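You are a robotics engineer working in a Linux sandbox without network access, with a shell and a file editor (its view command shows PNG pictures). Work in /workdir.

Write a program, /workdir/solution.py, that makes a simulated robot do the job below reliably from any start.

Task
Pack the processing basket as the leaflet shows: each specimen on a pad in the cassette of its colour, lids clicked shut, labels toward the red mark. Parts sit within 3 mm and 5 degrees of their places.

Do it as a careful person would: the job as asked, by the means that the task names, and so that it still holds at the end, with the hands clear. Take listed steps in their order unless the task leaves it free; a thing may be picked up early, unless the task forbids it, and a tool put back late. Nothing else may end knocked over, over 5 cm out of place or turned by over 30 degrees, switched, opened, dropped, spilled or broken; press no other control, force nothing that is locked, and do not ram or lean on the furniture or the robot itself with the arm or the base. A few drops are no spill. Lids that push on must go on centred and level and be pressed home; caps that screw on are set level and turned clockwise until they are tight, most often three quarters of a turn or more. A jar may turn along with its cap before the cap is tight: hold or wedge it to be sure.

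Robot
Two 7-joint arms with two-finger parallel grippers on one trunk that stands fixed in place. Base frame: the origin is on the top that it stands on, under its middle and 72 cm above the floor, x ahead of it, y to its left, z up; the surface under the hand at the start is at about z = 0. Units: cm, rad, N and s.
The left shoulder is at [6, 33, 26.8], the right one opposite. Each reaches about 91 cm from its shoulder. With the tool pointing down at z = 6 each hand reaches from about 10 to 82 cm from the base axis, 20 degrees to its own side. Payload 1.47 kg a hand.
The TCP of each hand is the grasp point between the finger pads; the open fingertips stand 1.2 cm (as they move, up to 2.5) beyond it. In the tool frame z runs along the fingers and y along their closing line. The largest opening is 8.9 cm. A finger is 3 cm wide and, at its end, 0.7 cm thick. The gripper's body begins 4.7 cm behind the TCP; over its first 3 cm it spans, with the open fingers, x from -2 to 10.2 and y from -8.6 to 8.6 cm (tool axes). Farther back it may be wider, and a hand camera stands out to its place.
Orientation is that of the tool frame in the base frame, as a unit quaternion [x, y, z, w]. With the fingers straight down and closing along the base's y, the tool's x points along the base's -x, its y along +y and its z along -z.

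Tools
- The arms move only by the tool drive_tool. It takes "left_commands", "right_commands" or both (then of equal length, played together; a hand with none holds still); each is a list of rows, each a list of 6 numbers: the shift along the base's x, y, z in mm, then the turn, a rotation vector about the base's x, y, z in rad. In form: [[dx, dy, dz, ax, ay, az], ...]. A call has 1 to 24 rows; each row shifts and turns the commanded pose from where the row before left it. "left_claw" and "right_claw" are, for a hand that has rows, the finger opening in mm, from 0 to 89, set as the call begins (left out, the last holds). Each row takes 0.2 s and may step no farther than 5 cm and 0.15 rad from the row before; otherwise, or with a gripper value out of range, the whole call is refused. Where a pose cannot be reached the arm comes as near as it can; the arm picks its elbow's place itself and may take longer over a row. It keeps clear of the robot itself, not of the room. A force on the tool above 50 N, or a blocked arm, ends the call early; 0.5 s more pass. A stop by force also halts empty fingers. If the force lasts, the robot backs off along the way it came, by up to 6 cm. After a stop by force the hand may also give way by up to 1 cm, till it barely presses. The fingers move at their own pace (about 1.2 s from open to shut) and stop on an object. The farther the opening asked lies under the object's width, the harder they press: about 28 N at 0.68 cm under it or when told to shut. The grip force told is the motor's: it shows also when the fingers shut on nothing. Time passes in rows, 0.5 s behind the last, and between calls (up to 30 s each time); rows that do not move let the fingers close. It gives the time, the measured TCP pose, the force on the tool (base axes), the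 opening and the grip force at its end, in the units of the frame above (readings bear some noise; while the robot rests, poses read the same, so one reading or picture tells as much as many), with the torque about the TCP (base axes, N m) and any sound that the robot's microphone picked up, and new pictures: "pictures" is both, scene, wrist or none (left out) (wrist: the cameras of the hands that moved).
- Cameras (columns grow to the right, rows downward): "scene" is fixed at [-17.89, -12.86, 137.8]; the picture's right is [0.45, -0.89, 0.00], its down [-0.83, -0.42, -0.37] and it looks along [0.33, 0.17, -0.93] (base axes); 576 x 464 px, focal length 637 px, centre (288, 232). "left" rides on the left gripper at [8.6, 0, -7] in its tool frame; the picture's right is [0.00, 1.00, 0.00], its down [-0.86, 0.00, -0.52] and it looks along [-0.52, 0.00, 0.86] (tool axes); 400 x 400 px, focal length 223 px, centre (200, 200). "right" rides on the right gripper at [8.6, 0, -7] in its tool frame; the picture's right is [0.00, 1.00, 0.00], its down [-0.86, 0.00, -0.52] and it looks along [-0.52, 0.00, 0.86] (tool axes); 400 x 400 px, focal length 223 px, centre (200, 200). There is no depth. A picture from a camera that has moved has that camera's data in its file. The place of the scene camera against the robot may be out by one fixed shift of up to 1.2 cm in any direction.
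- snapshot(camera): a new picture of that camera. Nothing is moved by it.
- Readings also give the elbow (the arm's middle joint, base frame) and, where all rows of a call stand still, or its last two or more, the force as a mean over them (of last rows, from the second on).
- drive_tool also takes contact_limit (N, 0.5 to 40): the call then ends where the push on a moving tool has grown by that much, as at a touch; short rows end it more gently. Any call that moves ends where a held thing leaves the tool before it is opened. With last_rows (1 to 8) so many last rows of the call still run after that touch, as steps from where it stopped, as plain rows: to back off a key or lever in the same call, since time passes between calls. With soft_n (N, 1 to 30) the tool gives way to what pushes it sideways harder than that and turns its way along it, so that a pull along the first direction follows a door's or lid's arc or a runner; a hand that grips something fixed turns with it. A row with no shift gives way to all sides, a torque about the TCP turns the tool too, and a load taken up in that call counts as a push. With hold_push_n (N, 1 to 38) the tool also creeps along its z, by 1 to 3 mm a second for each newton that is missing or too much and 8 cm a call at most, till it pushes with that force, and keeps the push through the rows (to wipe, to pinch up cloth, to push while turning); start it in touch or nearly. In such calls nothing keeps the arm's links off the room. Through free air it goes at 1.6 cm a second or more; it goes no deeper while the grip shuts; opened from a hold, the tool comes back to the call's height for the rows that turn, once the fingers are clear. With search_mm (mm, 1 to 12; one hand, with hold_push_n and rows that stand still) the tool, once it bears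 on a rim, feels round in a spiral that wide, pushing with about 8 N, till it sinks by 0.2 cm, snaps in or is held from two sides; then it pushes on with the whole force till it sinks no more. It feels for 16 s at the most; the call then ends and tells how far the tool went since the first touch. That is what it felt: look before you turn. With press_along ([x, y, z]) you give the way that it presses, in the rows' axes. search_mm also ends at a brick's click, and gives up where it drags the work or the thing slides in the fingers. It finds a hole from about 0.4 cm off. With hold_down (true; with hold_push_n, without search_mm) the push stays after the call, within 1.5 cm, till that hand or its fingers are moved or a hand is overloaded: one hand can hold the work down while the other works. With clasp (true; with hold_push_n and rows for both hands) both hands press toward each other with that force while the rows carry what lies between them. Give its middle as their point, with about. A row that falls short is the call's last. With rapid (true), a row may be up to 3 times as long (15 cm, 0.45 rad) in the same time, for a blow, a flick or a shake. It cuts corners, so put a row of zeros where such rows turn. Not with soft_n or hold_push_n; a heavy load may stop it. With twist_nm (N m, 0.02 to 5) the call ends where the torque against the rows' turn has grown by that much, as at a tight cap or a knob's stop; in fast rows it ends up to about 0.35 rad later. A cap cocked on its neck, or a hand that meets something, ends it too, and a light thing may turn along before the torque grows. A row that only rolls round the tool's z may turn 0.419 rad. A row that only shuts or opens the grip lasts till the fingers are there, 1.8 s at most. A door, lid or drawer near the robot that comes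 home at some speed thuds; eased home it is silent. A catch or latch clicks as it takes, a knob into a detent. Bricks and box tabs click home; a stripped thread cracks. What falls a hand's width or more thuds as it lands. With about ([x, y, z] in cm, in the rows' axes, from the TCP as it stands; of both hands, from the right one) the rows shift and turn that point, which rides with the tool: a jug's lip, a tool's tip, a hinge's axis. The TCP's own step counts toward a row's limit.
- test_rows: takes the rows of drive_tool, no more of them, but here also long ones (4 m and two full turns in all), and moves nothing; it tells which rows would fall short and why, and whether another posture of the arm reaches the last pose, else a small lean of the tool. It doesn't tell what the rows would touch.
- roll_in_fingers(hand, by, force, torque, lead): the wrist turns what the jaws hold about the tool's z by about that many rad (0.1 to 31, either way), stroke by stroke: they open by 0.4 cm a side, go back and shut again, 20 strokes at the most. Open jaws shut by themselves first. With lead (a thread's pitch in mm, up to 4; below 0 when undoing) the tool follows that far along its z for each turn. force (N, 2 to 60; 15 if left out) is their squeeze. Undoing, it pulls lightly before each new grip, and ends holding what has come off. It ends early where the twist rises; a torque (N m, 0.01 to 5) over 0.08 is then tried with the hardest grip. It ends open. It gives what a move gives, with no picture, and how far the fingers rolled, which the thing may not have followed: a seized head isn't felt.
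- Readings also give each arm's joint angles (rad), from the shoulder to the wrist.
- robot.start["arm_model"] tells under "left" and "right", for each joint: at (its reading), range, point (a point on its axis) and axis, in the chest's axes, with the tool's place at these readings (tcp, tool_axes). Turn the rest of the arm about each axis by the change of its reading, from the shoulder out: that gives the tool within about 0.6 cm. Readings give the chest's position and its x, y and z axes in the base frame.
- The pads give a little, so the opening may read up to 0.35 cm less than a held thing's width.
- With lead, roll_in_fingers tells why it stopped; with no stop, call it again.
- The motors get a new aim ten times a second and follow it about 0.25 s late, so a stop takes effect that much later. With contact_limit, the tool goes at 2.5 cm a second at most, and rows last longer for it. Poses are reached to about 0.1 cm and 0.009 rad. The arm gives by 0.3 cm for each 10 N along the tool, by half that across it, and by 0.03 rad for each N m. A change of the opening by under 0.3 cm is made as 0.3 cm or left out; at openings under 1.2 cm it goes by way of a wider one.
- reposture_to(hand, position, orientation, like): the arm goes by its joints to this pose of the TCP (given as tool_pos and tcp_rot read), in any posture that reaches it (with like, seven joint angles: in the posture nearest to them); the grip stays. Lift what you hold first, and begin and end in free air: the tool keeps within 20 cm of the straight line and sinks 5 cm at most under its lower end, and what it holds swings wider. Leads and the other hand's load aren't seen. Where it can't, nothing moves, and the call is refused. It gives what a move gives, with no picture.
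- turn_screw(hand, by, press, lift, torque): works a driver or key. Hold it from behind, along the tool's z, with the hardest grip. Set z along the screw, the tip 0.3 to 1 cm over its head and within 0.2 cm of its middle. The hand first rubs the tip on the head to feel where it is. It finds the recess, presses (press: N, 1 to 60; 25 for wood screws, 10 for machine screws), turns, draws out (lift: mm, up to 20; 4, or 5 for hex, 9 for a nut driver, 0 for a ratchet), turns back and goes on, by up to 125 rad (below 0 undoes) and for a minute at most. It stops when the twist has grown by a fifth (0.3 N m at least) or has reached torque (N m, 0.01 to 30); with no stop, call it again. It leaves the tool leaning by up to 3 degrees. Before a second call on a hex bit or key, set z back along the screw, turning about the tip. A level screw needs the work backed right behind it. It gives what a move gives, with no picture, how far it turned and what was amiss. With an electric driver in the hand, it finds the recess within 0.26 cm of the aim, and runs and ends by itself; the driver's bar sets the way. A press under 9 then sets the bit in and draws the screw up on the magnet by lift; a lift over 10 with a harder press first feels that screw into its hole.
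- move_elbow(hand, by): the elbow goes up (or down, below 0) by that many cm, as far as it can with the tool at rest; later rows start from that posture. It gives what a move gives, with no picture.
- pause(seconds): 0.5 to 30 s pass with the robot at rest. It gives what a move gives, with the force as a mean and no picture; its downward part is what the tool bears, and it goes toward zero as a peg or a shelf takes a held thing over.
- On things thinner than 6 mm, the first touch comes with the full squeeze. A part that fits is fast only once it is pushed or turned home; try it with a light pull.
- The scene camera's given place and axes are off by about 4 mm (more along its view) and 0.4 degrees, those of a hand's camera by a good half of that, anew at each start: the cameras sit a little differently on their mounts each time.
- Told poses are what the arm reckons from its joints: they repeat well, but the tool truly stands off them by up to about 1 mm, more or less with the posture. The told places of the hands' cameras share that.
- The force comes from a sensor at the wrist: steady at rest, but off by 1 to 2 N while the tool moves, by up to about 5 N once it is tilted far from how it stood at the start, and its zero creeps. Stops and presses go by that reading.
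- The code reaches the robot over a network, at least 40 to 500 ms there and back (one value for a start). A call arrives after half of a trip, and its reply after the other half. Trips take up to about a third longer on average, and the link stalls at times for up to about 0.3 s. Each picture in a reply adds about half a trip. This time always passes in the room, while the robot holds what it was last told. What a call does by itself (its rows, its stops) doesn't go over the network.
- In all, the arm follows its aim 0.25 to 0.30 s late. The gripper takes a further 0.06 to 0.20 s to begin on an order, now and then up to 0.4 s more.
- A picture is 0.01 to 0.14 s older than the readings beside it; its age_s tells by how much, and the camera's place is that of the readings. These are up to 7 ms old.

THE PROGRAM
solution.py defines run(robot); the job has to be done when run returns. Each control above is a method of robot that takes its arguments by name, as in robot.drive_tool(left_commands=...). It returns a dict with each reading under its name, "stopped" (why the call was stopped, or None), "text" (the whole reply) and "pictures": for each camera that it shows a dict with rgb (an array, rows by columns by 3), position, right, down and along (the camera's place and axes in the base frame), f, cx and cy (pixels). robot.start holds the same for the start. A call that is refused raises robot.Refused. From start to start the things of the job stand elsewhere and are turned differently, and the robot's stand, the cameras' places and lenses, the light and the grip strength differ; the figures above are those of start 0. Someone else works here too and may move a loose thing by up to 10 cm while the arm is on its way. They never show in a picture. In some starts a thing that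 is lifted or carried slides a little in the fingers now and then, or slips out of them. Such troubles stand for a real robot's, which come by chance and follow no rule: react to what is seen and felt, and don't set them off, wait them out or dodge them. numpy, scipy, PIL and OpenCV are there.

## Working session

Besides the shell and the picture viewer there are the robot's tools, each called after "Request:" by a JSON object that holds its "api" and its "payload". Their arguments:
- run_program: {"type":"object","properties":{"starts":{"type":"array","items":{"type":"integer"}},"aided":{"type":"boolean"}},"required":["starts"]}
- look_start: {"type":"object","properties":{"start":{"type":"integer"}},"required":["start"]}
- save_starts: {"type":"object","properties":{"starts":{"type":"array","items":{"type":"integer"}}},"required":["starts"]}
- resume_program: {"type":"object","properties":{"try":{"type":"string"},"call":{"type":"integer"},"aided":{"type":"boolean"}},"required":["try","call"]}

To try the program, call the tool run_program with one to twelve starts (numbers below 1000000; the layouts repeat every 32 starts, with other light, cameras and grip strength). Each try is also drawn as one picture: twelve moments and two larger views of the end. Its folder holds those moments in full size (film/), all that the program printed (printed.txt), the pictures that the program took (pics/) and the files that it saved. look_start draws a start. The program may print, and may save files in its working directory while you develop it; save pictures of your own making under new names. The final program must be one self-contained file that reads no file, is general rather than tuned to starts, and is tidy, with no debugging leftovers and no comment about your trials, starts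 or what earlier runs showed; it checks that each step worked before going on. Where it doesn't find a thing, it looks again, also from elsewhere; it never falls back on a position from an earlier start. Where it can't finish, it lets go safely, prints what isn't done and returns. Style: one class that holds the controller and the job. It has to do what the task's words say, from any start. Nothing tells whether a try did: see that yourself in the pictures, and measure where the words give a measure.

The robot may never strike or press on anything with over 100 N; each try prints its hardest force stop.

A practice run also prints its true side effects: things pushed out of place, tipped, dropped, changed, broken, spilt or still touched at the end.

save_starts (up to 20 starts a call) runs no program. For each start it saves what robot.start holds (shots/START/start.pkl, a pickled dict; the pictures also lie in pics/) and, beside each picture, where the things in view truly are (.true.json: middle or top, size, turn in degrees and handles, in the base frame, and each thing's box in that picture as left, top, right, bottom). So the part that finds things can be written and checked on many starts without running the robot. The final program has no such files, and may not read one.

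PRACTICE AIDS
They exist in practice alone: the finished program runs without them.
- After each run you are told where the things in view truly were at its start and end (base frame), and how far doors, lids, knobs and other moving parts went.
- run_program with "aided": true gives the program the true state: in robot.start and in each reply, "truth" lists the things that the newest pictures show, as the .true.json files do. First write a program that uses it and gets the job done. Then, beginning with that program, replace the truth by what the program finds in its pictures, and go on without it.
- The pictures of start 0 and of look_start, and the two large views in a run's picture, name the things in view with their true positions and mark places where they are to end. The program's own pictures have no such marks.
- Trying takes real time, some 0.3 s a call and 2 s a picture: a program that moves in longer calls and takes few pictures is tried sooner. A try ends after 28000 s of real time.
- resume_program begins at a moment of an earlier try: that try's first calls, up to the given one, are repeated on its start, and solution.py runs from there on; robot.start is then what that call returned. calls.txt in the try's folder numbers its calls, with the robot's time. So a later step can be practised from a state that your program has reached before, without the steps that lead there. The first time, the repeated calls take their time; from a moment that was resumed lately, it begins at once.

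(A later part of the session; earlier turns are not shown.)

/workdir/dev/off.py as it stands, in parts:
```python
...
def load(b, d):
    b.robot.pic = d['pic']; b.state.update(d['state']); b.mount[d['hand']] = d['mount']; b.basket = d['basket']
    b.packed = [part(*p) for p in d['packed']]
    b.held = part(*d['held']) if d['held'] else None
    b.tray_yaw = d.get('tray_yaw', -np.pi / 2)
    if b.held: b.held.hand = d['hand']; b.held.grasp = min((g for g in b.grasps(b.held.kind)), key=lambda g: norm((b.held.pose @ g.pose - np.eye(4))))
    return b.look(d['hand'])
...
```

```bash
cd /workdir; ls; ls runs | tail -30; nproc; free -g; grep -n "SETBACK\|examine\|left the" runs/015_*/log.txt | cut -c1-220 | head -90
```

```text
dev
pics
runs
shots
solution.py
start0
002_start1
004_start0
005_start7
006_start7
007_start7
008_start7
009_start7
010_start7
011_start10
011_start7
012_start0
012_start10
012_start13
012_start22
012_start4
012_start7
013_start10
014_start22
015_start0
015_start10
015_start17
015_start22
015_start27
015_start29
015_start3
015_start4
015_start7
015_start9
2
               total        used        free      shared  buff/cache   available
Mem:               3           0           3           0           0           3
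Swap:              0           0           0
runs/015_start0/log.txt:47:SETBACK #82 v20 2:cassette the place of the cassette is out of reach
runs/015_start0/log.txt:259:SETBACK #476 v82 12:pad the place of the pad is out of reach
runs/015_start0/log.txt:350:  v108 examine 16:lid [36.60 -20.10 1.10 y-90.9 t0.0] -> [36.66 -28.29 0.13 y-90.7 t4.7] err [ -0.16 -24.18  -0.98] yaw 0.3 tilt 0 8s
runs/015_start0/log.txt:354:  v111 examine 16:lid [36.66 -28.29 0.13 y-90.7 t4.7] -> [36.71 -27.91 0.15 y-91.3 t6.7] err [ -0.13 -23.81  -0.95] yaw -0.3 tilt 0 7s
runs/015_start0/log.txt:358:  v114 examine 16:lid [36.71 -27.91 0.15 y-91.3 t6.7] -> [36.69 -27.93 0.19 y-91.2 t6.5] err [ -0.15 -23.84  -0.91] yaw -0.2 tilt 0 8s
runs/015_start0/log.txt:362:  v117 examine 16:lid [36.69 -27.93 0.19 y-91.2 t6.5] -> [36.72 -27.94 0.11 y-91.2 t6.4] err [ -0.11 -23.84  -0.99] yaw -0.2 tilt 0 7s
runs/015_start0/log.txt:366:  v120 examine 16:lid [36.72 -27.94 0.11 y-91.2 t6.4] -> [36.69 -28.35 0.15 y-91.2 t6.8] err [ -0.15 -24.25  -0.96] yaw -0.2 tilt 0 7s
runs/015_start0/log.txt:370:  v123 examine 16:lid [36.69 -28.35 0.15 y-91.2 t6.8] -> [36.71 -28.34 0.10 y-91.2 t6.9] err [ -0.12 -24.24  -1.  ] yaw -0.2 tilt 0 8s
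runs/015_start0/log.txt:374:  v126 examine 16:lid [36.71 -28.34 0.10 y-91.2 t6.9] -> [36.08 -28.34 1.97 y-91.2 t6.0] err [ -0.69 -24.24   0.86] yaw -0.2 tilt 0 8s
runs/015_start0/log.txt:378:  v129 examine 16:lid [36.08 -28.34 1.97 y-91.2 t6.0] -> [36.07 -27.95 1.94 y-91.0 t5.3] err [ -0.7  -23.85   0.84] yaw -0.0 tilt 0 7s
runs/015_start0/log.txt:382:  v132 examine 16:lid [36.07 -27.95 1.94 y-91.0 t5.3] -> [36.73 -28.34 0.11 y-91.2 t6.8] err [ -0.1  -24.24  -1.  ] yaw -0.2 tilt 0 8s
runs/015_start0/log.txt:386:  v135 examine 16:lid [36.73 -28.34 0.11 y-91.2 t6.8] -> [36.72 -28.33 0.15 y-91.2 t6.4] err [ -0.12 -24.22  -0.95] yaw -0.2 tilt 0 11s
runs/015_start0/log.txt:391:  v138 examine 16:lid [36.86 -4.10 1.10 y-90.9 t0.0] -> [36.78 -4.14 1.03 y-90.9 t0.5] err [-0.03 -0.05 -0.07] yaw 0.1 tilt 0 8s
runs/015_start0/log.txt:395:  v141 examine 16:lid [36.78 -4.14 1.10 y-90.9 t0.0] -> [36.78 -4.15 1.05 y-90.8 t0.2] err [-0.02 -0.05 -0.05] yaw 0.2 tilt 0 6s
runs/015_start0/log.txt:399:  v144 examine 16:lid [36.78 -4.15 1.10 y-90.8 t0.0] -> [36.76 -4.14 1.02 y-90.9 t1.0] err [-0.04 -0.04 -0.08] yaw 0.1 tilt 0 7s
runs/015_start0/log.txt:403:  v147 examine 16:lid [36.76 -4.14 1.10 y-90.9 t0.0] -> [36.76 -4.14 1.12 y-90.9 t0.4] err [-0.04 -0.04  0.02] yaw 0.1 tilt 0 9s
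runs/015_start0/log.txt:407:  v150 examine 16:lid [36.76 -4.14 1.10 y-90.9 t0.0] -> [36.78 -4.15 1.04 y-90.8 t0.3] err [-0.02 -0.05 -0.06] yaw 0.2 tilt 0 6s
runs/015_start0/log.txt:411:  v153 examine 16:lid [36.78 -4.15 1.10 y-90.8 t0.0] -> [36.77 -4.14 1.06 y-90.9 t0.2] err [-0.03 -0.04 -0.04] yaw 0.1 tilt 0 9s
runs/015_start0/log.txt:415:  v156 examine 16:lid [36.77 -4.14 1.10 y-90.9 t0.0] -> [36.75 -4.14 1.04 y-90.8 t0.1] err [-0.05 -0.04 -0.06] yaw 0.2 tilt 0 7s
runs/015_start0/log.txt:419:  v159 examine 16:lid [36.75 -4.14 1.10 y-90.8 t0.0] -> [36.77 -4.13 1.08 y-90.9 t0.4] err [-0.03 -0.03 -0.02] yaw 0.1 tilt 0 6s
runs/015_start0/log.txt:423:  v162 examine 16:lid [36.77 -4.13 1.10 y-90.9 t0.0] -> [36.78 -4.13 0.97 y-90.8 t0.4] err [-0.02 -0.03 -0.13] yaw 0.2 tilt 0 6s
runs/015_start0/log.txt:427:  v165 examine 16:lid [36.78 -4.13 1.10 y-90.8 t0.0] -> [36.77 -4.14 1.00 y-90.9 t0.2] err [-0.03 -0.04 -0.1 ] yaw 0.1 tilt 0 8s
runs/015_start0/log.txt:440:  v167 examine 16:lid [12.09 -41.63 1.10 y-156.9 t0.0] -> False False 246s
runs/015_start0/log.txt:445:  v171 examine 16:lid [36.37 -28.08 1.10 y-91.0 t0.0] -> [36.72 -28.33 0.14 y-91.2 t6.9] err [ -0.12 -24.22  -0.96] yaw -0.2 tilt 0 9s
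runs/015_start0/log.txt:449:  v174 examine 16:lid [36.72 -28.33 0.14 y-91.2 t6.9] -> [36.11 -28.34 1.90 y-91.2 t5.8] err [ -0.66 -24.24   0.8 ] yaw -0.2 tilt 0 9s
runs/015_start0/log.txt:453:  v177 examine 16:lid [36.11 -28.34 1.90 y-91.2 t5.8] -> [36.71 -28.33 0.15 y-91.2 t6.0] err [ -0.12 -24.22  -0.95] yaw -0.2 tilt 0 7s
runs/015_start0/log.txt:457:  v180 examine 16:lid [36.71 -28.33 0.15 y-91.2 t6.0] -> [36.70 -27.90 0.16 y-91.2 t5.6] err [ -0.13 -23.81  -0.94] yaw -0.2 tilt 0 8s
runs/015_start0/log.txt:461:  v183 examine 16:lid [36.70 -27.90 0.16 y-91.2 t5.6] -> [36.05 -28.33 1.97 y-91.2 t5.3] err [ -0.72 -24.23   0.87] yaw -0.2 tilt 0 9s
runs/015_start0/log.txt:465:  v186 examine 16:lid [36.05 -28.33 1.97 y-91.2 t5.3] -> False False 61s
runs/015_start0/log.txt:469:  v189 examine 16:lid [36.78 -4.08 1.10 y-91.0 t0.0] -> [36.76 -4.14 1.11 y-90.8 t0.3] err [-0.04 -0.04  0.01] yaw 0.2 tilt 0 5s
runs/015_start0/log.txt:473:  v192 examine 16:lid [36.76 -4.14 1.10 y-90.8 t0.0] -> [36.72 -4.12 1.12 y-90.8 t0.9] err [-0.07 -0.03  0.02] yaw 0.2 tilt 0 7s
runs/015_start0/log.txt:477:  v195 examine 16:lid [36.72 -4.12 1.10 y-90.8 t0.0] -> [36.78 -4.13 1.02 y-90.8 t0.2] err [-0.02 -0.03 -0.08] yaw 0.2 tilt 0 7s
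runs/015_start0/log.txt:481:  v198 examine 16:lid [36.78 -4.13 1.10 y-90.8 t0.0] -> [36.77 -4.14 1.11 y-90.9 t0.3] err [-0.03 -0.04  0.01] yaw 0.1 tilt 0 10s
runs/015_start0/log.txt:485:  v201 examine 16:lid [36.77 -4.14 1.10 y-90.9 t0.0] -> [36.75 -4.14 1.11 y-90.8 t0.4] err [-0.05 -0.04  0.01] yaw 0.2 tilt 0 9s
runs/015_start0/log.txt:489:  v204 examine 16:lid [36.75 -4.14 1.10 y-90.8 t0.0] -> [36.77 -4.12 1.09 y-90.9 t0.5] err [-0.03 -0.02 -0.01] yaw 0.1 tilt 0 9s
runs/015_start0/log.txt:493:  v207 examine 16:lid [36.77 -4.12 1.10 y-90.9 t0.0] -> [36.77 -4.13 1.02 y-90.9 t0.3] err [-0.03 -0.03 -0.08] yaw 0.1 tilt 0 9s
runs/015_start0/log.txt:497:  v210 examine 16:lid [36.77 -4.13 1.10 y-90.9 t0.0] -> [36.77 -4.14 1.06 y-90.9 t0.3] err [-0.03 -0.04 -0.04] yaw 0.1 tilt 0 8s
runs/015_start0/log.txt:501:  v213 examine 16:lid [36.77 -4.14 1.10 y-90.9 t0.0] -> [36.75 -4.13 1.12 y-90.8 t0.6] err [-0.05 -0.03  0.02] yaw 0.2 tilt 0 9s
runs/015_start0/log.txt:505:  v216 examine 16:lid [36.75 -4.13 1.10 y-90.8 t0.0] -> [36.76 -4.14 1.04 y-90.9 t0.8] err [-0.03 -0.04 -0.06] yaw 0.1 tilt 0 9s
runs/015_start0/log.txt:509:  v219 examine 16:lid [11.78 -9.45 1.10 y-22.0 t0.0] -> False False 72s
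runs/015_start0/log.txt:519:  v222 examine 16:lid [16.82 -41.68 1.10 y-151.0 t0.0] -> False False 214s
runs/015_start0/log.txt:525:  v226 examine 16:lid [38.27 -28.19 1.25 y-91.7 t7.6] -> [36.39 -28.13 1.09 y-91.1 t0.1] err [ -0.41 -24.03  -0.01] yaw -0.1 tilt 0 8s
runs/015_start0/log.txt:529:  v229 examine 16:lid [36.39 -28.13 1.10 y-91.1 t0.0] -> [36.74 -28.33 0.12 y-91.2 t6.5] err [ -0.09 -24.23  -0.98] yaw -0.2 tilt 0 8s
runs/015_start0/log.txt:533:  v232 examine 16:lid [36.74 -28.33 0.12 y-91.2 t6.5] -> [36.41 -28.11 1.05 y-91.2 t0.4] err [ -0.39 -24.02  -0.05] yaw -0.2 tilt 0 8s
runs/015_start0/log.txt:537:  v235 examine 16:lid [36.41 -28.11 1.10 y-91.2 t0.0] -> [36.07 -28.32 1.98 y-91.2 t5.0] err [ -0.71 -24.22   0.88] yaw -0.2 tilt 0 7s
runs/015_start0/log.txt:541:  v238 examine 16:lid [36.07 -28.32 1.98 y-91.2 t5.0] -> [36.73 -27.92 0.16 y-91.2 t5.6] err [ -0.1  -23.82  -0.94] yaw -0.2 tilt 0 10s
runs/015_start0/log.txt:545:  v241 examine 16:lid [36.73 -27.92 0.16 y-91.2 t5.6] -> [36.72 -27.92 0.11 y-91.3 t6.8] err [ -0.12 -23.83  -0.99] yaw -0.3 tilt 0 12s
runs/015_start0/log.txt:549:  v244 examine 16:lid [36.72 -27.92 0.11 y-91.3 t6.8] -> [36.71 -27.95 0.09 y-91.1 t7.0] err [ -0.12 -23.85  -1.01] yaw -0.1 tilt 0 9s
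runs/015_start0/log.txt:553:  v247 examine 16:lid [36.71 -27.95 0.09 y-91.1 t7.0] -> [36.69 -27.92 0.15 y-91.2 t6.3] err [ -0.14 -23.82  -0.95] yaw -0.2 tilt 0 11s
runs/015_start0/log.txt:557:  v250 examine 16:lid [36.69 -27.92 0.15 y-91.2 t6.3] -> [36.04 -28.31 1.99 y-91.2 t7.0] err [ -0.72 -24.21   0.88] yaw -0.2 tilt 0 8s
runs/015_start0/log.txt:562:  v254 examine 16:lid [36.85 -4.07 1.10 y-91.0 t0.0] -> [36.78 -4.13 1.06 y-90.8 t0.2] err [-0.02 -0.03 -0.04] yaw 0.2 tilt 0 8s
runs/015_start0/log.txt:566:  v257 examine 16:lid [36.78 -4.13 1.10 y-90.8 t0.0] -> [36.79 -4.13 1.00 y-90.9 t0.5] err [-0.01 -0.03 -0.1 ] yaw 0.1 tilt 0 11s
runs/015_start0/log.txt:570:  v260 examine 16:lid [36.79 -4.13 1.10 y-90.9 t0.0] -> [36.75 -4.12 1.09 y-90.9 t0.8] err [-0.04 -0.02 -0.01] yaw 0.1 tilt 0 12s
runs/015_start0/log.txt:574:  v263 examine 16:lid [36.75 -4.12 1.10 y-90.9 t0.0] -> [36.79 -4.14 1.04 y-90.9 t0.8] err [-0.02 -0.04 -0.06] yaw 0.1 tilt 0 11s
runs/015_start0/log.txt:578:  v266 examine 16:lid [36.79 -4.14 1.10 y-90.9 t0.0] -> [36.78 -4.14 1.06 y-90.9 t0.3] err [-0.02 -0.04 -0.04] yaw 0.1 tilt 0 8s
runs/015_start0/log.txt:582:  v269 examine 16:lid [36.78 -4.14 1.10 y-90.9 t0.0] -> [36.78 -4.15 1.06 y-90.9 t0.8] err [-0.02 -0.05 -0.04] yaw 0.1 tilt 0 8s
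runs/015_start0/log.txt:586:  v272 examine 16:lid [36.78 -4.15 1.10 y-90.9 t0.0] -> [36.77 -4.14 1.05 y-90.8 t0.1] err [-0.03 -0.04 -0.05] yaw 0.2 tilt 0 8s
runs/015_start0/log.txt:590:  v275 examine 16:lid [36.77 -4.14 1.10 y-90.8 t0.0] -> [36.77 -4.16 0.98 y-90.8 t0.1] err [-0.03 -0.06 -0.12] yaw 0.2 tilt 0 7s
runs/015_start0/log.txt:594:  v278 examine 16:lid [36.77 -4.16 1.10 y-90.8 t0.0] -> [36.77 -4.13 1.06 y-90.9 t0.6] err [-0.03 -0.03 -0.04] yaw 0.1 tilt 0 11s
runs/015_start0/log.txt:598:  v281 examine 16:lid [36.77 -4.13 1.10 y-90.9 t0.0] -> [36.78 -4.14 0.99 y-90.9 t0.2] err [-0.02 -0.04 -0.11] yaw 0.1 tilt 0 15s
runs/015_start0/log.txt:602:  v284 examine 16:lid [36.33 -28.06 1.10 y-91.0 t0.0] -> [36.70 -27.90 0.16 y-91.2 t6.2] err [ -0.13 -23.8   -0.94] yaw -0.2 tilt 0 12s
runs/015_start0/log.txt:606:  v287 examine 16:lid [36.70 -27.90 0.16 y-91.2 t6.2] -> [36.05 -28.33 2.02 y-91.2 t6.0] err [ -0.72 -24.23   0.91] yaw -0.2 tilt 0 10s
runs/015_start0/log.txt:610:  v290 examine 16:lid [36.05 -28.33 2.02 y-91.2 t6.0] -> [36.04 -28.35 2.02 y-91.1 t5.9] err [ -0.73 -24.25   0.92] yaw -0.1 tilt 0 7s
runs/015_start0/log.txt:614:  v293 examine 16:lid [36.04 -28.35 2.02 y-91.1 t5.9] -> [36.73 -27.91 0.12 y-91.1 t5.5] err [ -0.1  -23.8   -0.98] yaw -0.1 tilt 0 8s
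runs/015_start0/log.txt:618:  v296 examine 16:lid [36.73 -27.91 0.12 y-91.1 t5.5] -> [36.07 -28.31 1.97 y-91.2 t5.8] err [ -0.7  -24.21   0.87] yaw -0.2 tilt 0 8s
runs/015_start0/log.txt:622:  v299 examine 16:lid [36.07 -28.31 1.97 y-91.2 t5.8] -> [36.04 -27.93 2.02 y-91.1 t6.3] err [ -0.73 -23.83   0.92] yaw -0.1 tilt 0 8s
runs/015_start0/log.txt:626:  v302 examine 16:lid [36.04 -27.93 2.02 y-91.1 t6.3] -> [36.71 -28.34 0.15 y-91.1 t6.6] err [ -0.12 -24.24  -0.96] yaw -0.1 tilt 0 10s
runs/015_start0/log.txt:630:  v305 examine 16:lid [36.71 -28.34 0.15 y-91.1 t6.6] -> [36.71 -28.32 0.14 y-91.3 t6.7] err [ -0.13 -24.22  -0.96] yaw -0.3 tilt 0 9s
runs/015_start0/log.txt:634:  v308 examine 16:lid [36.71 -28.32 0.14 y-91.3 t6.7] -> [36.05 -28.32 2.01 y-91.1 t6.0] err [ -0.71 -24.22   0.91] yaw -0.1 tilt 0 9s
runs/015_start0/log.txt:638:  v311 examine 16:lid [36.05 -28.32 2.01 y-91.1 t6.0] -> [36.01 -28.33 1.98 y-91.2 t6.0] err [ -0.76 -24.23   0.88] yaw -0.2 tilt 0 9s
runs/015_start0/log.txt:651:  v313 examine 16:lid [5.67 -13.45 1.10 y-25.0 t0.0] -> False False 166s
runs/015_start0/log.txt:655:  v316 examine 16:lid [0.68 -9.45 1.10 y-22.0 t0.0] -> False False 89s
runs/015_start0/log.txt:656:SETBACK #1300 v316 16:lid no hand reaches the lid
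runs/015_start0/log.txt:661:  v320 examine 16:lid [36.84 -4.03 1.10 y-91.0 t0.0] -> [36.76 -4.13 1.12 y-90.8 t0.1] err [-0.04 -0.03  0.02] yaw 0.2 tilt 0 14s
runs/015_start0/log.txt:665:  v323 examine 16:lid [36.76 -4.13 1.10 y-90.8 t0.0] -> [36.75 -4.14 1.05 y-90.9 t0.8] err [-0.04 -0.04 -0.05] yaw 0.1 tilt 0 10s
runs/015_start0/log.txt:669:  v326 examine 16:lid [36.75 -4.14 1.10 y-90.9 t0.0] -> [36.77 -4.14 1.05 y-90.9 t0.1] err [-0.03 -0.04 -0.05] yaw 0.1 tilt 0 12s
runs/015_start0/log.txt:673:  v329 examine 16:lid [36.77 -4.14 1.10 y-90.9 t0.0] -> [36.71 -4.14 1.19 y-90.8 t0.5] err [-0.09 -0.04  0.09] yaw 0.2 tilt 0 11s
runs/015_start0/log.txt:677:  v332 examine 16:lid [36.71 -4.14 1.10 y-90.8 t0.0] -> [36.76 -4.13 1.03 y-90.9 t0.2] err [-0.03 -0.03 -0.07] yaw 0.1 tilt 0 8s
runs/015_start0/log.txt:681:  v335 examine 16:lid [36.76 -4.13 1.10 y-90.9 t0.0] -> [36.75 -4.14 1.09 y-90.8 t0.3] err [-0.05 -0.04 -0.01] yaw 0.2 tilt 0 10s
runs/015_start0/log.txt:685:  v338 examine 16:lid [36.75 -4.14 1.10 y-90.8 t0.0] -> [36.74 -4.13 1.08 y-90.8 t0.2] err [-0.06 -0.03 -0.02] yaw 0.2 tilt 0 8s
runs/015_start0/log.txt:689:  v341 examine 16:lid [36.74 -4.13 1.10 y-90.8 t0.0] -> [36.75 -4.14 1.08 y-90.8 t0.8] err [-0.05 -0.04 -0.02] yaw 0.2 tilt 0 9s
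runs/015_start0/log.txt:693:  v344 examine 16:lid [36.75 -4.14 1.10 y-90.8 t0.0] -> [36.76 -4.13 1.01 y-90.8 t0.7] err [-0.03 -0.03 -0.09] yaw 0.2 tilt 0 8s
runs/015_start0/log.txt:697:  v347 examine 16:lid [36.76 -4.13 1.10 y-90.8 t0.0] -> [36.76 -4.13 1.09 y-90.8 t0.5] err [-0.04 -0.03 -0.01] yaw 0.2 tilt 0 10s
runs/015_start0/log.txt:701:  v350 examine 16:lid [36.42 -28.03 1.10 y-91.0 t0.0] -> [36.06 -28.31 1.97 y-91.2 t5.5] err [ -0.71 -24.21   0.87] yaw -0.2 tilt 0 8s
runs/015_start0/log.txt:705:  v353 examine 16:lid [36.06 -28.31 1.97 y-91.2 t5.5] -> [36.03 -28.33 1.97 y-91.1 t5.6] err [ -0.74 -24.23   0.86] yaw -0.1 tilt 0 11s
runs/015_start0/log.txt:709:  v356 examine 16:lid [36.03 -28.33 1.97 y-91.1 t5.6] -> [36.75 -28.34 0.10 y-91.3 t6.3] err [ -0.09 -24.24  -1.  ] yaw -0.3 tilt 0 9s
runs/015_start0/log.txt:713:  v359 examine 16:lid [36.75 -28.34 0.10 y-91.3 t6.3] -> [36.36 -28.12 1.09 y-91.1 t0.8] err [ -0.43 -24.02  -0.01] yaw -0.1 tilt 0 11s
runs/015_start0/log.txt:717:  v362 examine 16:lid [36.36 -28.12 1.10 y-91.1 t0.0] -> [36.71 -28.33 0.11 y-91.3 t6.1] err [ -0.12 -24.23  -0.99] yaw -0.3 tilt 0 9s
runs/015_start0/log.txt:721:  v365 examine 16:lid [36.71 -28.33 0.11 y-91.3 t6.1] -> [36.06 -27.94 2.03 y-91.0 t6.1] err [ -0.71 -23.84   0.93] yaw -0.0 tilt 0 10s
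runs/015_start0/log.txt:725:  v368 examine 16:lid [36.06 -27.94 2.03 y-91.0 t6.1] -> [36.03 -28.33 1.99 y-91.2 t5.5] err [ -0.74 -24.23   0.89] yaw -0.2 tilt 0 8s
```

```bash
cd /workdir; cat dev/off.py dev/show.py dev/ed.py; ls runs/015_start29 runs/015_start4; cat shots/0/pics/000_scene.true.json | python3 -c "
import json,sys
d=json.load(sys.stdin)
for t in (d if isinstance(d,list) else d['things']): print(t)" | cut -c1-260
```

```text
# offline replay of recorded views
import sys, pickle, time, glob
sys.path.insert(0, '/workdir/dev')
from main import *
import main
np.set_printoptions(precision=2, suppress=True, linewidth=200)
def fmt(T): return '[%.2f %.2f %.2f y%.1f t%.1f]' % (*T[:3, 3], np.degrees(yaw_of(T)), np.degrees(tilt_of(T)))
class Fake:
    Refused = Exception
    def __init__(s, start): s.start = start
    def snapshot(s, camera): return {'pictures': {camera: s.pic}}
def packer(start=7):
    return BasketPacker(Fake(pickle.load(open('/workdir/shots/%d/start.pkl' % (start % 32), 'rb'))))
def views(run): return pickle.load(open('/workdir/runs/%s/views.pkl' % run, 'rb'))
def load(b, d):
    b.robot.pic = d['pic']; b.state.update(d['state']); b.mount[d['hand']] = d['mount']; b.basket = d['basket']
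    b.packed = [part(*p) for p in d['packed']]
    b.held = part(*d['held']) if d['held'] else None
    b.tray_yaw = d.get('tray_yaw', -np.pi / 2)
    if b.held: b.held.hand = d['hand']; b.held.grasp = min((g for g in b.grasps(b.held.kind)), key=lambda g: norm((b.held.pose @ g.pose - np.eye(4))))
    return b.look(d['hand'])
def draw(b, view, parts, scale=2.5):
    im = cv2.resize(np.clip(view.rgb[..., ::-1] * 1.2, 0, 255).astype('u1'), None, fx=scale, fy=scale, interpolation=cv2.INTER_CUBIC)
    for p in parts:
        for pts, col in ((p.shape.marks[:, :3], (0, 0, 255)), (p.shape.hull, (255, 0, 255))):
            if len(pts):
                w = carry(p.pose, pts)
                for q, ok in zip(b.project(view, w), b.visible(view, w, parts)):
                    cv2.circle(im, tuple(np.round((q + 0.5) * scale - 0.5).astype(int).tolist()), 2, col if ok else (255, 128, 0), -1)
    return im
import sys, pickle, glob, cv2, numpy as np
run, out, cols, sc = sys.argv[1], sys.argv[2], int(sys.argv[3]), float(sys.argv[4])
V = pickle.load(open(glob.glob('/workdir/runs/%s*/views.pkl' % run)[0], 'rb'))
ims = []
for i in sys.argv[5:]:
    im = cv2.resize(V[int(i)]['pic']['rgb'][..., ::-1], None, fx=sc, fy=sc, interpolation=cv2.INTER_CUBIC)
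    cv2.putText(im, 'v' + i, (5, im.shape[0] - 8), 0, 0.7, (0, 255, 255), 2); ims.append(im)
H, W = ims[0].shape[:2]
o = np.zeros((H * ((len(ims) + cols - 1) // cols), W * cols, 3), np.uint8)
for k, i in enumerate(ims): o[H * (k // cols):H * (k // cols) + H, W * (k % cols):W * (k % cols) + W] = i
cv2.imwrite(out, o)
import re
PATH = '/workdir/dev/main.py'
class Ed:
    def __init__(e): e.s = open(PATH).read()
    def sub(e, old, new, many=False):
        assert e.s.count(old) >= 1, old
        assert many or e.s.count(old) == 1, ('many', old)
        e.s = e.s.replace(old, new)
    def method(e, name, new):
        m = re.search(r'(    @staticmethod\n)?    def %s\(.*?(?=\n(    @staticmethod\n    def |    def |    # -----|\ndef ))' % name, e.s, re.S)
        assert m, name
        e.s = e.s[:m.start()] + new.strip('\n') + ('\n' if new.strip() else '') + e.s[m.end() + (0 if new.strip() else 1):]
    def save(e): open(PATH, 'w').write(e.s)
runs/015_start29:
calls.txt
film.png
log.txt
printed.txt
solution.py
views.pkl

runs/015_start4:
calls.txt
film.png
log.txt
printed.txt
solution.py
{'name': 'processing basket', 'centre': [27.5, 13.2, 3.9], 'size': [19.8, 9.7, 7.7], 'yaw': -102.0, 'tilt': 0, 'foot_top_z': [0.0, 7.7], 'box': [228, 201, 320, 285]}
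{'name': 'upper tier', 'centre': [43.1, 37.8, 1.7], 'size': [18.8, 8.3, 2.6], 'yaw': -91.0, 'tilt': 0, 'foot_top_z': [0.4, 3.0], 'box': [170, 114, 256, 177]}
{'name': 'large cassette', 'centre': [32.9, 52.4, 1.3], 'size': [5.2, 7.5, 1.7], 'yaw': -91.0, 'tilt': 0, 'foot_top_z': [0.4, 2.1], 'box': [122, 136, 157, 173]}
{'name': 'biopsy pad', 'centre': [20.7, -3.9, 1.3], 'size': [4.4, 5.4, 0.4], 'yaw': -91.0, 'tilt': 0, 'foot_top_z': [1.1, 1.5], 'box': [314, 286, 343, 316]}
{'name': 'inked specimen', 'centre': [28.2, -20.0, 1.3], 'size': [3.9, 3.9, 0.7], 'yaw': -91.0, 'tilt': 0, 'foot_top_z': [0.9, 1.6], 'box': [401, 295, 418, 313]}
{'name': 'large cassette', 'centre': [22.3, 33.1, 1.3], 'size': [5.2, 7.5, 1.7], 'yaw': -91.0, 'tilt': 0, 'foot_top_z': [0.4, 2.1], 'box': [169, 205, 205, 243]}
{'name': 'biopsy pad', 'centre': [20.5, -11.9, 1.3], 'size': [4.4, 5.4, 0.4], 'yaw': -91.0, 'tilt': 0, 'foot_top_z': [1.1, 1.5], 'box': [347, 302, 376, 333]}
{'name': 'inked specimen', 'centre': [28.5, -4.0, 1.3], 'size': [3.9, 3.9, 0.7], 'yaw': -91.0, 'tilt': 0, 'foot_top_z': [0.9, 1.6], 'box': [336, 262, 353, 280]}
{'name': 'large cassette', 'centre': [24.4, 53.0, 1.3], 'size': [5.2, 7.5, 1.7], 'yaw': -168.0, 'tilt': 0, 'foot_top_z': [0.4, 2.1], 'box': [100, 168, 137, 196]}
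{'name': 'biopsy pad', 'centre': [20.4, -19.9, 1.3], 'size': [4.4, 5.4, 0.4], 'yaw': -91.0, 'tilt': 0, 'foot_top_z': [1.1, 1.5], 'box': [381, 319, 409, 350]}
{'name': 'inked specimen', 'centre': [28.1, -28.0, 1.3], 'size': [3.9, 3.9, 0.7], 'yaw': -91.0, 'tilt': 0, 'foot_top_z': [0.9, 1.6], 'box': [434, 311, 453, 329]}
{'name': 'large cassette', 'centre': [22.5, 42.6, 1.3], 'size': [5.2, 7.5, 1.7], 'yaw': -91.0, 'tilt': 0, 'foot_top_z': [0.4, 2.1], 'box': [134, 188, 170, 226]}
{'name': 'biopsy pad', 'centre': [20.3, -27.9, 1.3], 'size': [4.4, 5.4, 0.4], 'yaw': -91.0, 'tilt': 0, 'foot_top_z': [1.1, 1.5], 'box': [415, 336, 444, 368]}
{'name': 'inked specimen', 'centre': [28.3, -12.0, 1.3], 'size': [3.9, 3.9, 0.7], 'yaw': -91.0, 'tilt': 0, 'foot_top_z': [0.9, 1.6], 'box': [367, 279, 386, 296]}
{'name': 'basket cover', 'centre': [32.8, 37.9, 1.8], 'size': [18.8, 8.3, 2.8], 'yaw': -91.0, 'tilt': 0, 'foot_top_z': [0.4, 3.2], 'box': [149, 151, 235, 212]}
{'name': 'cassette lid', 'centre': [36.8, -4.1, 1.4], 'size': [5.2, 6.2, 0.6], 'yaw': -91.0, 'tilt': 0, 'foot_top_z': [1.1, 1.7], 'box': [344, 224, 376, 256]}
```

```bash
cd /workdir; grep -n "SETBACK" runs/015_*/log.txt | cut -c6-170 | head -70; ls start0/pics pics | head -40
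```

```text
015_start0/log.txt:47:SETBACK #82 v20 2:cassette the place of the cassette is out of reach
015_start0/log.txt:259:SETBACK #476 v82 12:pad the place of the pad is out of reach
015_start0/log.txt:656:SETBACK #1300 v316 16:lid no hand reaches the lid
015_start0/log.txt:888:SETBACK #1782 v477 16:lid no hand reaches the lid
015_start0/log.txt:1120:SETBACK #2249 v638 16:lid no hand reaches the lid
015_start10/log.txt:562:SETBACK #999 v224 17:lid no hand reaches the lid
015_start10/log.txt:658:SETBACK #1177 v295 17:lid no hand reaches the lid
015_start10/log.txt:754:SETBACK #1352 v366 17:lid no hand reaches the lid
015_start10/log.txt:850:SETBACK #1535 v437 17:lid no hand reaches the lid
015_start10/log.txt:946:SETBACK #1718 v508 17:lid no hand reaches the lid
015_start10/log.txt:1051:SETBACK #1932 v582 17:lid no hand reaches the lid
015_start10/log.txt:1158:SETBACK #2151 v659 17:lid no hand reaches the lid
015_start17/log.txt:371:SETBACK #580 v178 8:lid the lid left the fingers
015_start17/log.txt:604:SETBACK #970 v327 8:lid no hand reaches the lid
015_start17/log.txt:811:SETBACK #1364 v452 8:lid no hand reaches the lid
015_start17/log.txt:1024:SETBACK #1782 v578 8:lid no hand reaches the lid
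015_start17/log.txt:1221:SETBACK #2113 v702 8:lid no hand reaches the lid
015_start17/log.txt:1426:SETBACK #2490 v829 8:lid no hand reaches the lid
015_start17/log.txt:1668:SETBACK #2903 v988 8:lid no hand reaches the lid
015_start17/log.txt:1880:SETBACK #3332 v1119 8:lid no hand reaches the lid
015_start22/log.txt:390:SETBACK #665 v145 16:lid no hand reaches the lid
015_start22/log.txt:551:SETBACK #980 v224 16:lid no hand reaches the lid
015_start22/log.txt:711:SETBACK #1263 v305 16:lid no hand reaches the lid
015_start22/log.txt:904:SETBACK #1608 v403 16:lid no hand reaches the lid
015_start22/log.txt:1102:SETBACK #2010 v507 17:lid no hand reaches the lid
015_start22/log.txt:1215:SETBACK #2288 v581 17:lid no hand reaches the lid
015_start22/log.txt:1361:SETBACK #2581 v683 17:lid no hand reaches the lid
015_start22/log.txt:1502:SETBACK #2868 v782 17:lid no hand reaches the lid
015_start22/log.txt:1679:SETBACK #3223 v906 17:lid no hand reaches the lid
015_start29/log.txt:38:SETBACK #65 v18 2:cassette the cassette left the fingers
015_start29/log.txt:195:SETBACK #338 v66 10:cassette the cassette left the fingers
015_start3/log.txt:52:SETBACK #83 v26 2:cassette the left hand was stopped on its way
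015_start3/log.txt:64:SETBACK #100 v28 2:cassette the left hand was stopped on its way
015_start3/log.txt:76:SETBACK #117 v30 2:cassette the left hand was stopped on its way
015_start3/log.txt:88:SETBACK #134 v32 2:cassette the left hand was stopped on its way
015_start3/log.txt:100:SETBACK #151 v34 2:cassette the left hand was stopped on its way
015_start3/log.txt:112:SETBACK #168 v36 2:cassette the left hand was stopped on its way
015_start3/log.txt:124:SETBACK #185 v38 2:cassette the left hand was stopped on its way
015_start3/log.txt:136:SETBACK #202 v40 2:cassette the left hand was stopped on its way
015_start4/log.txt:69:SETBACK #123 v29 3:pad the pad left the fingers
015_start4/log.txt:174:SETBACK #307 v63 8:lid the lid left the fingers
015_start4/log.txt:249:SETBACK #432 v105 9:tier the tier left the fingers
015_start4/log.txt:296:SETBACK #528 v119 11:cassette the cassette left the fingers
015_start4/log.txt:341:SETBACK #610 v131 13:pad the pad left the fingers
015_start4/log.txt:638:SETBACK #1249 v301 17:lid the left hand was stopped on its way
015_start4/log.txt:853:SETBACK #1678 v449 17:lid the left hand was stopped on its way
015_start4/log.txt:855:SETBACK #1679 v449 17:lid the left hand was stopped on its way
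015_start4/log.txt:1066:SETBACK #2101 v594 17:lid the left hand was stopped on its way
015_start4/log.txt:1321:SETBACK #2600 v772 17:lid the left hand was stopped on its way
015_start4/log.txt:1323:SETBACK #2601 v772 17:lid the left hand was stopped on its way
015_start4/log.txt:1545:SETBACK #3049 v925 17:lid no hand reaches the lid
015_start4/log.txt:1547:SETBACK #3054 v925 17:lid the left hand was stopped on its way
015_start7/log.txt:65:SETBACK #120 v26 3:pad the pad left the fingers
015_start7/log.txt:95:SETBACK #176 v38 3:pad the left hand was stopped on its way
015_start7/log.txt:134:SETBACK #244 v60 3:pad the basket was not found standing still
015_start7/log.txt:173:SETBACK #323 v88 3:pad the basket was not found standing still
015_start7/log.txt:212:SETBACK #398 v116 3:pad the basket was not found standing still
015_start7/log.txt:214:SETBACK #401 v117 3:pad the pad left the fingers
015_start7/log.txt:231:SETBACK #430 v126 3:pad the pad left the fingers
015_start9/log.txt:640:SETBACK #1224 v310 16:lid the left hand was stopped on its way
015_start9/log.txt:868:SETBACK #1674 v466 16:lid the left hand was stopped on its way
015_start9/log.txt:870:SETBACK #1675 v466 16:lid the left hand was stopped on its way
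pics:
all.png
leaf.png
m1.png
m2.png
m3.png

start0/pics:
000_left.json
000_left.png
000_right.json
000_right.png
000_scene.json
000_scene.png
```

View /workdir/start0/pics/000_scene.png

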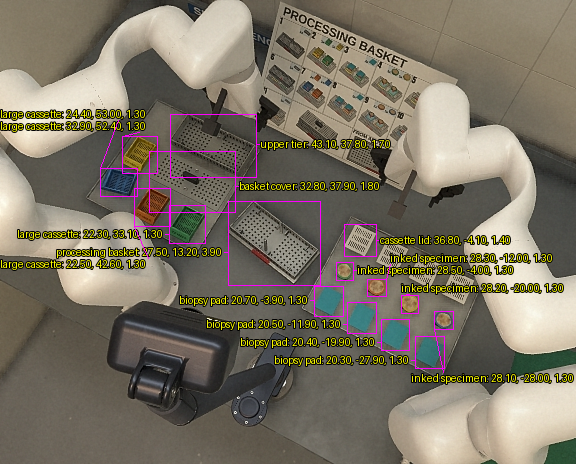

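```bash
cd /workdir; for r in 4:69 4:174 4:249 4:296 4:341 7:65 29:38 17:371; do s=${r%:*}; n=${r#*:}; echo "--- $s"; sed -n "$((n-4)),$((n+9))p" runs/015_start$s/log.txt | cut -c1-250; done
```

```text
--- 4
  #118 REFUSED reposture_to it found no way there; nothing moved right [12.5 -5.1 13.1] [ 0.   0.1  1.4  2.3  3.  -0.8 -1.3] from [ 1.8 -0.4 -0.8  2.6  2.7 -0.9 -1.8]
  #120 REFUSED reposture_to it found no way there; nothing moved right [ 40.6 -12.8  27.4] [ 0.5 -0.7 -0.1  2.8  1.   0.4 -1. ] from [ 0.7 -0.5 -0.3  2.7  1.9 -0.2 -1.9]
  #122 REFUSED reposture_to it found no way there; nothing moved right [ 44.  -20.4  27.4] [ 0.3 -0.7 -0.1  2.8  1.   0.4 -1. ] from [ 0.5 -0.5 -0.2  2.7  2.  -0.2 -2. ]
  #123 repos right t 201.0 [18.51, -7.08, 12.3] F [-0.1, 0.2, -0.3] w 3.72 0.2 q [-0.1  0.1  1.3  2.3  2.9 -0.8 -1.4]  stopped (right hand): the held thing left the tool 
SETBACK #123 v29 3:pad the pad left the fingers
  hover #131 3:pad left (0, 0) cost 0.0 [18.62 -7.10 13.00 y162.6 t0.0] [ 1.2 -0.   0.1  2.4 -0.   0.8  1. ]
  #132 drive left t 218.2 [18.63, -7.1, 13.02] F [-0.3, 0.3, -0.1] w 5.4 0.1 q [ 1.2 -0.   0.1  2.4 -0.   0.8  1. ]   
  v29 detect pad teal 13 []
  v29 inspect False False (0/0)
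  v32 examine 3:pad [18.62 -7.10 0.40 y72.6 t0.0] -> [16.37 -9.20 3.64 y-118.4 t6.8] err [-0.03  0.02  0.04] yaw 1.6 tilt 7 6s
  hover #140 3:pad right (0, 0) cost 0.0 [16.42 -8.02 13.59 y151.3 t6.8] [ 1.1 -0.5  0.1  2.8 -0.   1.   1.7]
  #141 drive right t 229.7 [16.41, -8.05, 13.61] F [-0.1, 0.0, -0.2] w 5.4 0.0 q [ 1.1 -0.5  0.1  2.8 -0.   1.   1.7]   
  v32 inspect [16.36 -9.17 3.65 y-118.9 t6.9] err [-0.04  0.05  0.05] yaw 1.1 tilt 7 (44/44)
  v33 both [16.35 -9.17 3.58 y-119.0 t7.0] err [-0.05  0.06 -0.02] yaw 1.0 tilt 7 (87/87)
--- 4
  v61 inspect [37.50 -21.16 1.05 y-92.2 t0.3] err [ 0.   -0.06 -0.05] yaw -0.2 tilt 0 (60/60)
  v62 both [37.49 -21.14 1.08 y-92.3 t0.2] err [-0.01 -0.04 -0.02] yaw -0.3 tilt 0 (120/120)
  #304 drive right t 472.5 [37.51, -21.16, 3.66] F [-0.3, 0.1, 0.2] w 5.19 16.3 q [ 0.4 -0.  -0.   2.7  0.   0.4 -2.7]   
  #307 repos right t 479.7 [26.83, -4.16, 13.11] F [-0.9, 0.9, -0.1] w 4.52 0.1 q [ 1.  -0.2 -0.   2.6 -0.   0.8 -0.1] thud stopped (right hand): the held thing left the tool 
SETBACK #307 v63 8:lid the lid left the fingers
  hover #309 8:lid right (0, 0) cost 0.0 [26.84 -4.16 13.00 y59.7 t0.0] [ 0.8 -0.2  0.1  2.6  0.   0.8  3. ]
  #310 drive right t 485.9 [26.84, -4.14, 12.96] F [-0.1, 0.1, -0.3] w 6.24 0.1 q [ 0.8 -0.2  0.1  2.6  0.   0.8  3. ]   
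  v63 detect lid None 13 ['[27.93 -4.44 1.10 y-41.1 t0.0]']
  v63 inspect False False (60/60)
  v66 examine 8:lid [26.84 -4.16 0.40 y149.7 t0.0] -> [27.87 -4.12 0.91 y-39.6 t5.2] err [-0.31 -0.1   0.9 ] yaw 0.4 tilt 0 26s
  hover #317 8:lid right (0, 0) cost 0.0 [28.64 -3.28 13.45 y-129.6 t5.2] [ 1.  -0.1 -0.1  2.4 -0.   0.9  0. ]
  v66 detect lid None 13 ['[28.59 -3.54 1.10 y-38.1 t0.0]', '[22.05 -16.41 1.10 y-179.1 t0.0]']
  v66 inspect False False (22/60)
  v69 examine 8:lid [27.87 -4.12 0.91 y-39.6 t5.2] -> [28.25 -3.98 -0.01 y-39.7 t0.4] err [ 0.06  0.02 -0.01] yaw 0.3 tilt 0 9s
--- 4
  v103 inspect [44.72 24.03 0.52 y89.0 t0.1] err [ 0.02 -0.07  0.12] yaw 1.0 tilt 0 (213/213)
  v104 both [44.71 24.05 0.50 y89.0 t0.1] err [ 0.02 -0.05  0.1 ] yaw 1.0 tilt 0 (423/423)
  #431 drive left t 654.9 [44.7, 24.1, 2.98] F [-1.3, 0.9, 1.6] w 8.27 17.9 q [ 0.2  0.2  0.   2.5 -0.   0.5 -1.4]   
  #432 drive left t 656.6 [44.74, 24.11, 5.04] F [-0.3, 0.6, -0.1] w 7.6 0.1 q [ 0.2  0.1  0.   2.5 -0.   0.5 -1.4]  stopped in row 4 (left hand): the held thing left the tool 
SETBACK #432 v105 9:tier the tier left the fingers
  hover #435 9:tier left (0, 0) cost 0.0 [44.74 24.06 13.00 y89.0 t0.0] [ 0.2 -0.1  0.   2.4 -0.   0.8 -1.4]
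  #436 drive left t 661.6 [44.77, 24.13, 13.02] F [-0.3, 0.5, -0.1] w 8.88 0.1 q [ 0.2 -0.1  0.   2.4 -0.   0.8 -1.4]   
  v105 inspect [44.60 24.08 0.49 y89.7 t0.2] err [-0.   -0.02  0.09] yaw 0.7 tilt 0 (212/212)
  v106 both [44.61 24.10 0.53 y89.7 t0.1] err [ 0.01 -0.    0.13] yaw 0.7 tilt 0 (422/422)
  #442 drive left t 670.7 [44.61, 24.15, 3.01] F [-1.5, 0.3, 1.0] w 8.27 16.4 q [ 0.2  0.2  0.   2.5 -0.   0.5 -1.3]   
  v107 hold 9:tier [-0.03 -0.10 -0.09 y-0.1 t0.1] err [-0.01 -0.01  0.15] yaw 0.4 tilt 0 (206/206)
  v107 basket True [19.06 -3.12 -0.03 y71.7 t0.1] err [-0.05 -0.12 -0.08] yaw 0.7 tilt 0 (90/90)
  v108 hold 9:tier [0.06 0.01 -0.02 y-0.1 t0.3] err [-0.03  0.01  0.1 ] yaw 0.5 tilt 0 (206/206)
  v108 entry basket [0.00 -0.00 0.00 y-0.0 t0.0] err [-0.05 -0.12 -0.08] yaw 0.7 tilt 0 (0/0)
--- 4
  v117 inspect [24.93 31.93 0.55 y-90.7 t0.4] err [-0.06 -0.07  0.1 ] yaw 0.3 tilt 0 (36/50)
  v118 both [24.91 31.94 0.52 y-90.7 t0.2] err [-0.08 -0.06  0.07] yaw 0.3 tilt 0 (100/100)
  #525 drive left t 812.2 [24.86, 31.96, 3.34] F [-0.5, -0.1, 0.1] w 5.19 16.7 q [-1.5 -0.   1.5  2.7 -3.  -0.4  3. ]   
  #528 repos left t 816.8 [28.49, 31.81, 13.01] F [-0.4, 0.3, 0.1] w 4.4 0.0 q [-1.2 -0.4  1.   2.6 -2.7 -0.9  2.6] thud stopped (left hand): the held thing left the tool 
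SETBACK #528 v119 11:cassette the cassette left the fingers
  hover #534 11:cassette left (0, 0) cost 0.0 [28.54 31.83 13.00 y179.3 t0.0] [ 0.  -0.8  0.   3.   0.   1.   0. ]
  #535 drive left t 828.0 [28.49, 31.8, 13.01] F [-0.4, 0.3, 0.2] w 5.84 0.0 q [ 0.  -0.8  0.   3.   0.   1.   0. ]   
  v119 inspect [26.58 31.81 0.51 y-93.2 t0.4] err [-0.01 -0.09  0.06] yaw 0.8 tilt 0 (37/50)
  v120 both [26.60 31.82 0.57 y-93.2 t0.3] err [ 0.   -0.08  0.12] yaw 0.8 tilt 0 (100/100)
  #541 drive left t 835.8 [26.61, 31.81, 3.34] F [-0.1, 0.5, 0.3] w 5.19 18.3 q [ 0.3 -0.5 -0.4  3.2 -0.4  0.5  0.2]   
  v121 hold 11:cassette [-0.03 0.01 -0.11 y-0.1 t0.2] err [0.03 0.06 0.14] yaw -0.1 tilt 0 (50/50)
  v121 basket True [19.03 -3.17 0.11 y71.6 t0.2] err [-0.06 -0.16  0.06] yaw 0.6 tilt 0 (173/175)
  v122 hold 11:cassette [-0.05 0.01 -0.12 y-0.1 t0.2] err [-0.01 -0.01  0.12] yaw 0.6 tilt 0 (50/50)
  v122 entry basket [0.04 -0.03 0.01 y-0.1 t0.1] err [-0.02 -0.13  0.07] yaw 0.5 tilt 0 (52/55)
--- 4
  #604 drive right t 935.7 [20.45, -44.47, 3.65] F [-0.2, -0.2, 0.4] w 4.4 15.6 q [ 0.2 -0.  -0.9  2.7  3.1 -0.4  2.6]   
  #607 REFUSED reposture_to it found no way there; nothing moved right [15.   2.6 13.9] [ 1.   0.3  0.3  2.   3.  -0.9 -1.4] from [ 0.2 -0.2 -0.7  2.5  2.9 -0.8  2.8]
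  #609 REFUSED reposture_to it found no way there; nothing moved right [ 44.6 -43.8  27.4] [-0.3 -0.7 -0.1  2.8  1.   0.4 -1. ] from [-0.1 -0.5 -0.3  2.7  1.9 -0.2 -1.9]
  #610 repos right t 952.9 [26.77, -43.38, 15.84] F [-0.2, -0.1, -0.3] w 3.68 0.0 q [ 0.1 -0.3 -0.4  2.5  3.  -0.8 -3. ] thud stopped (right hand): the held thing left the tool 
SETBACK #610 v131 13:pad the pad left the fingers
  hover #616 13:pad right (0, 0) cost 0.0 [26.90 -43.44 13.00 y155.9 t0.0] [-0.5 -0.8 -0.   3.  -0.   0.9 -0. ]
  #617 drive right t 963.3 [26.89, -43.41, 13.0] F [-0.2, 0.1, -0.3] w 5.4 0.0 q [-0.5 -0.8 -0.   3.  -0.   0.9 -0. ]   
  v131 detect pad teal 13 ['[32.04 -57.27 1.10 y-20.2 t0.0]']
  v131 inspect False False (4/26)
  v134 examine 13:pad [26.90 -43.44 0.40 y65.9 t0.0] -> False False 10s
  v134 detect pad teal 30 ['[12.95 -4.09 1.10 y-104.2 t0.0]', '[33.26 -57.31 1.10 y-158.2 t0.0]']
  hover #626 13:pad right (0, 0) cost 0.0 [12.95 -4.09 13.00 y165.8 t0.0] [ 1.3 -0.5 -0.   2.8 -0.   0.8  1.6]
  v135 detect pad teal 13 []
  v135 inspect False False (0/0)
--- 7
  #115 REFUSED reposture_to it found no way there; nothing moved right [ 44.6 -22.2  27.4] [ 0.3 -0.7  0.1  2.8 -1.   0.4  1. ] from [ 0.2 -0.5  0.2  2.6 -2.1 -0.2  2.1]
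  v25 hold 3:pad [-0.06 0.01 0.09 y0.2 t0.6] err [ 0.1  -0.07 -0.07] yaw -0.4 tilt 0 (28/28)
  v25 basket True [23.70 6.53 0.03 y-104.7 t0.1] err [ 0.09 -0.07 -0.02] yaw 0.3 tilt 0 (136/136)
  #120 drive right t 223.1 [25.21, 10.34, 7.16] F [-0.1, -0.4, 0.5] w 3.85 0.1 q [ 1.5  0.7 -0.5  1.5 -2.8 -1.   1.1]  stopped in row 3 (right hand): the held thing left the tool 
SETBACK #120 v26 3:pad the pad left the fingers
  hover #128 3:pad left (0, 0) cost 0.0 [25.27 10.34 13.00 y-14.7 t0.0] [ 0.9 -0.5 -0.   2.8 -0.   0.8 -2.5]
  #129 drive left t 241.8 [25.28, 10.34, 12.96] F [-0.1, 0.0, 0.4] w 5.39 0.0 q [ 0.9 -0.5 -0.   2.8 -0.   0.8 -2.5]   
  v26 detect pad teal 13 []
  v26 inspect False False (0/0)
  v29 examine 3:pad [25.27 10.34 0.40 y75.3 t0.0] -> [25.19 10.23 2.08 y-104.3 t0.6] err [-0.01 -0.07 -0.02] yaw 0.7 tilt 0 7s
  hover #136 3:pad left (0, 0) cost 0.0 [25.19 10.23 13.00 y-14.3 t0.0] [ 0.9 -0.5 -0.   2.8 -0.   0.8 -2.5]
  v29 inspect [25.18 10.29 2.08 y-103.9 t0.7] err [-0.02 -0.01 -0.02] yaw 1.1 tilt 0 (21/21)
  v30 both [25.23 10.28 2.04 y-103.8 t0.5] err [ 0.03 -0.02 -0.06] yaw 1.2 tilt 0 (49/59)
  #142 drive left t 255.3 [25.19, 10.31, 4.54] F [0.3, 0.2, 0.8] w 5.25 25.9 q [ 0.9 -0.2 -0.   2.9 -0.   0.5 -2.5]   
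--- 29
  v16 inspect [24.33 20.58 0.48 y-86.2 t0.2] err [ 0.03 -0.02  0.03] yaw 0.8 tilt 0 (24/60)
  v17 both [24.36 20.58 0.39 y-86.3 t0.4] err [ 0.05 -0.02 -0.06] yaw 0.7 tilt 0 (100/100)
  #62 drive left t 90.1 [24.37, 20.57, 3.34] F [0.0, -0.2, 0.3] w 5.2 26.7 q [ 0.6 -0.4 -0.   3.1 -0.   0.4 -2.5]   
  #65 repos left t 94.6 [24.25, 19.55, 13.13] F [0.0, -0.3, 0.2] w 4.52 0.1 q [ 0.7 -0.8 -0.   3.  -0.   1.  -2.2] thud stopped (left hand): the held thing left the tool 
SETBACK #65 v18 2:cassette the cassette left the fingers
  hover #67 2:cassette left (0, 0) cost 0.0 [24.22 19.55 13.00 y18.1 t0.0] [ 0.6 -0.8  0.   3.   0.   1.  -2.2]
  #68 drive left t 96.8 [24.25, 19.56, 13.03] F [0.1, -0.4, 0.2] w 5.92 0.1 q [ 0.6 -0.8  0.   3.   0.   1.  -2.2]   
  v18 inspect [24.47 20.02 0.49 y-76.9 t0.3] err [-0.03  0.02  0.04] yaw 0.1 tilt 0 (21/50)
  v19 both [24.47 20.01 0.49 y-76.9 t0.2] err [-0.02  0.02  0.04] yaw 0.1 tilt 0 (100/100)
  #74 drive left t 104.2 [24.44, 19.98, 3.3] F [0.1, -0.2, 1.1] w 5.2 27.4 q [ 0.6 -0.4 -0.   3.1 -0.   0.4 -2.3]   
  v20 hold 2:cassette [0.08 -0.00 0.30 y-0.2 t2.8] err [ 0.05 -0.02  0.11] yaw 0.0 tilt 2 (50/50)
  v20 basket True [23.76 2.27 0.03 y113.0 t0.1] err [ 0.06  0.08 -0.02] yaw 0.0 tilt 0 (177/177)
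  v21 hold 2:cassette [0.07 -0.02 0.33 y-0.2 t2.8] err [-0.    0.06  0.06] yaw 0.0 tilt 0 (50/50)
  v21 entry basket [-0.03 -0.02 0.05 y0.0 t0.2] err [0.1  0.07 0.03] yaw 0.0 tilt 0 (55/55)
--- 17
  v176 inspect [35.28 -38.90 1.08 y-90.6 t0.5] err [  6.38 -42.4   -2.12] yaw 80.4 tilt 0 (60/60)
  v177 both [35.29 -38.89 1.05 y-90.6 t0.2] err [  6.39 -42.4   -2.15] yaw 80.4 tilt 0 (120/120)
  #577 drive right t 789.5 [35.31, -38.84, 3.61] F [-0.5, 0.2, -0.4] w 5.18 27.0 q [-0.2 -0.1  0.   2.9  0.   0.4  2.9]   
  #580 repos right t 795.3 [35.87, -22.96, 13.17] F [-0.6, -0.1, -0.7] w 4.54 0.0 q [ 0.3 -0.4  0.   2.7  0.   0.8  1.5]  stopped (right hand): the held thing left the tool 
SETBACK #580 v178 8:lid the lid left the fingers
  hover #582 8:lid right (0, 0) cost 0.0 [35.89 -22.99 13.00 y-67.3 t0.0] [ 0.4 -0.4 -0.   2.7 -0.   0.8 -1.6]
  #583 drive right t 801.3 [35.91, -22.96, 13.02] F [-0.5, -0.1, -0.7] w 6.23 0.0 q [ 0.4 -0.4 -0.   2.7 -0.   0.8 -1.6]   
  v178 detect lid None 13 []
  v178 inspect False False (60/60)
  v181 examine 8:lid [35.89 -22.99 0.40 y22.7 t0.0] -> [35.38 -30.91 1.08 y-90.7 t0.3] err [  6.49 -34.41  -2.12] yaw 80.3 tilt 0 6s
  hover #590 8:lid right (0, 0) cost 0.0 [35.38 -30.91 13.00 y-0.7 t0.0] [ 0.1 -0.5 -0.1  2.8 -0.   0.8 -3. ]
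  v181 detect lid None 13 ['[35.15 -23.73 1.10 y-159.5 t0.0]']
  v181 inspect [34.86 -23.97 1.66 y-158.9 t0.2] err [  5.96 -27.47  -1.54] yaw 12.1 tilt 0 (60/60)
  hover #593 8:lid right (0, 0) cost 0.0 [34.86 -23.97 13.00 y-68.9 t0.0] [ 0.3 -0.4 -0.   2.8 -0.   0.8 -1.6]
```

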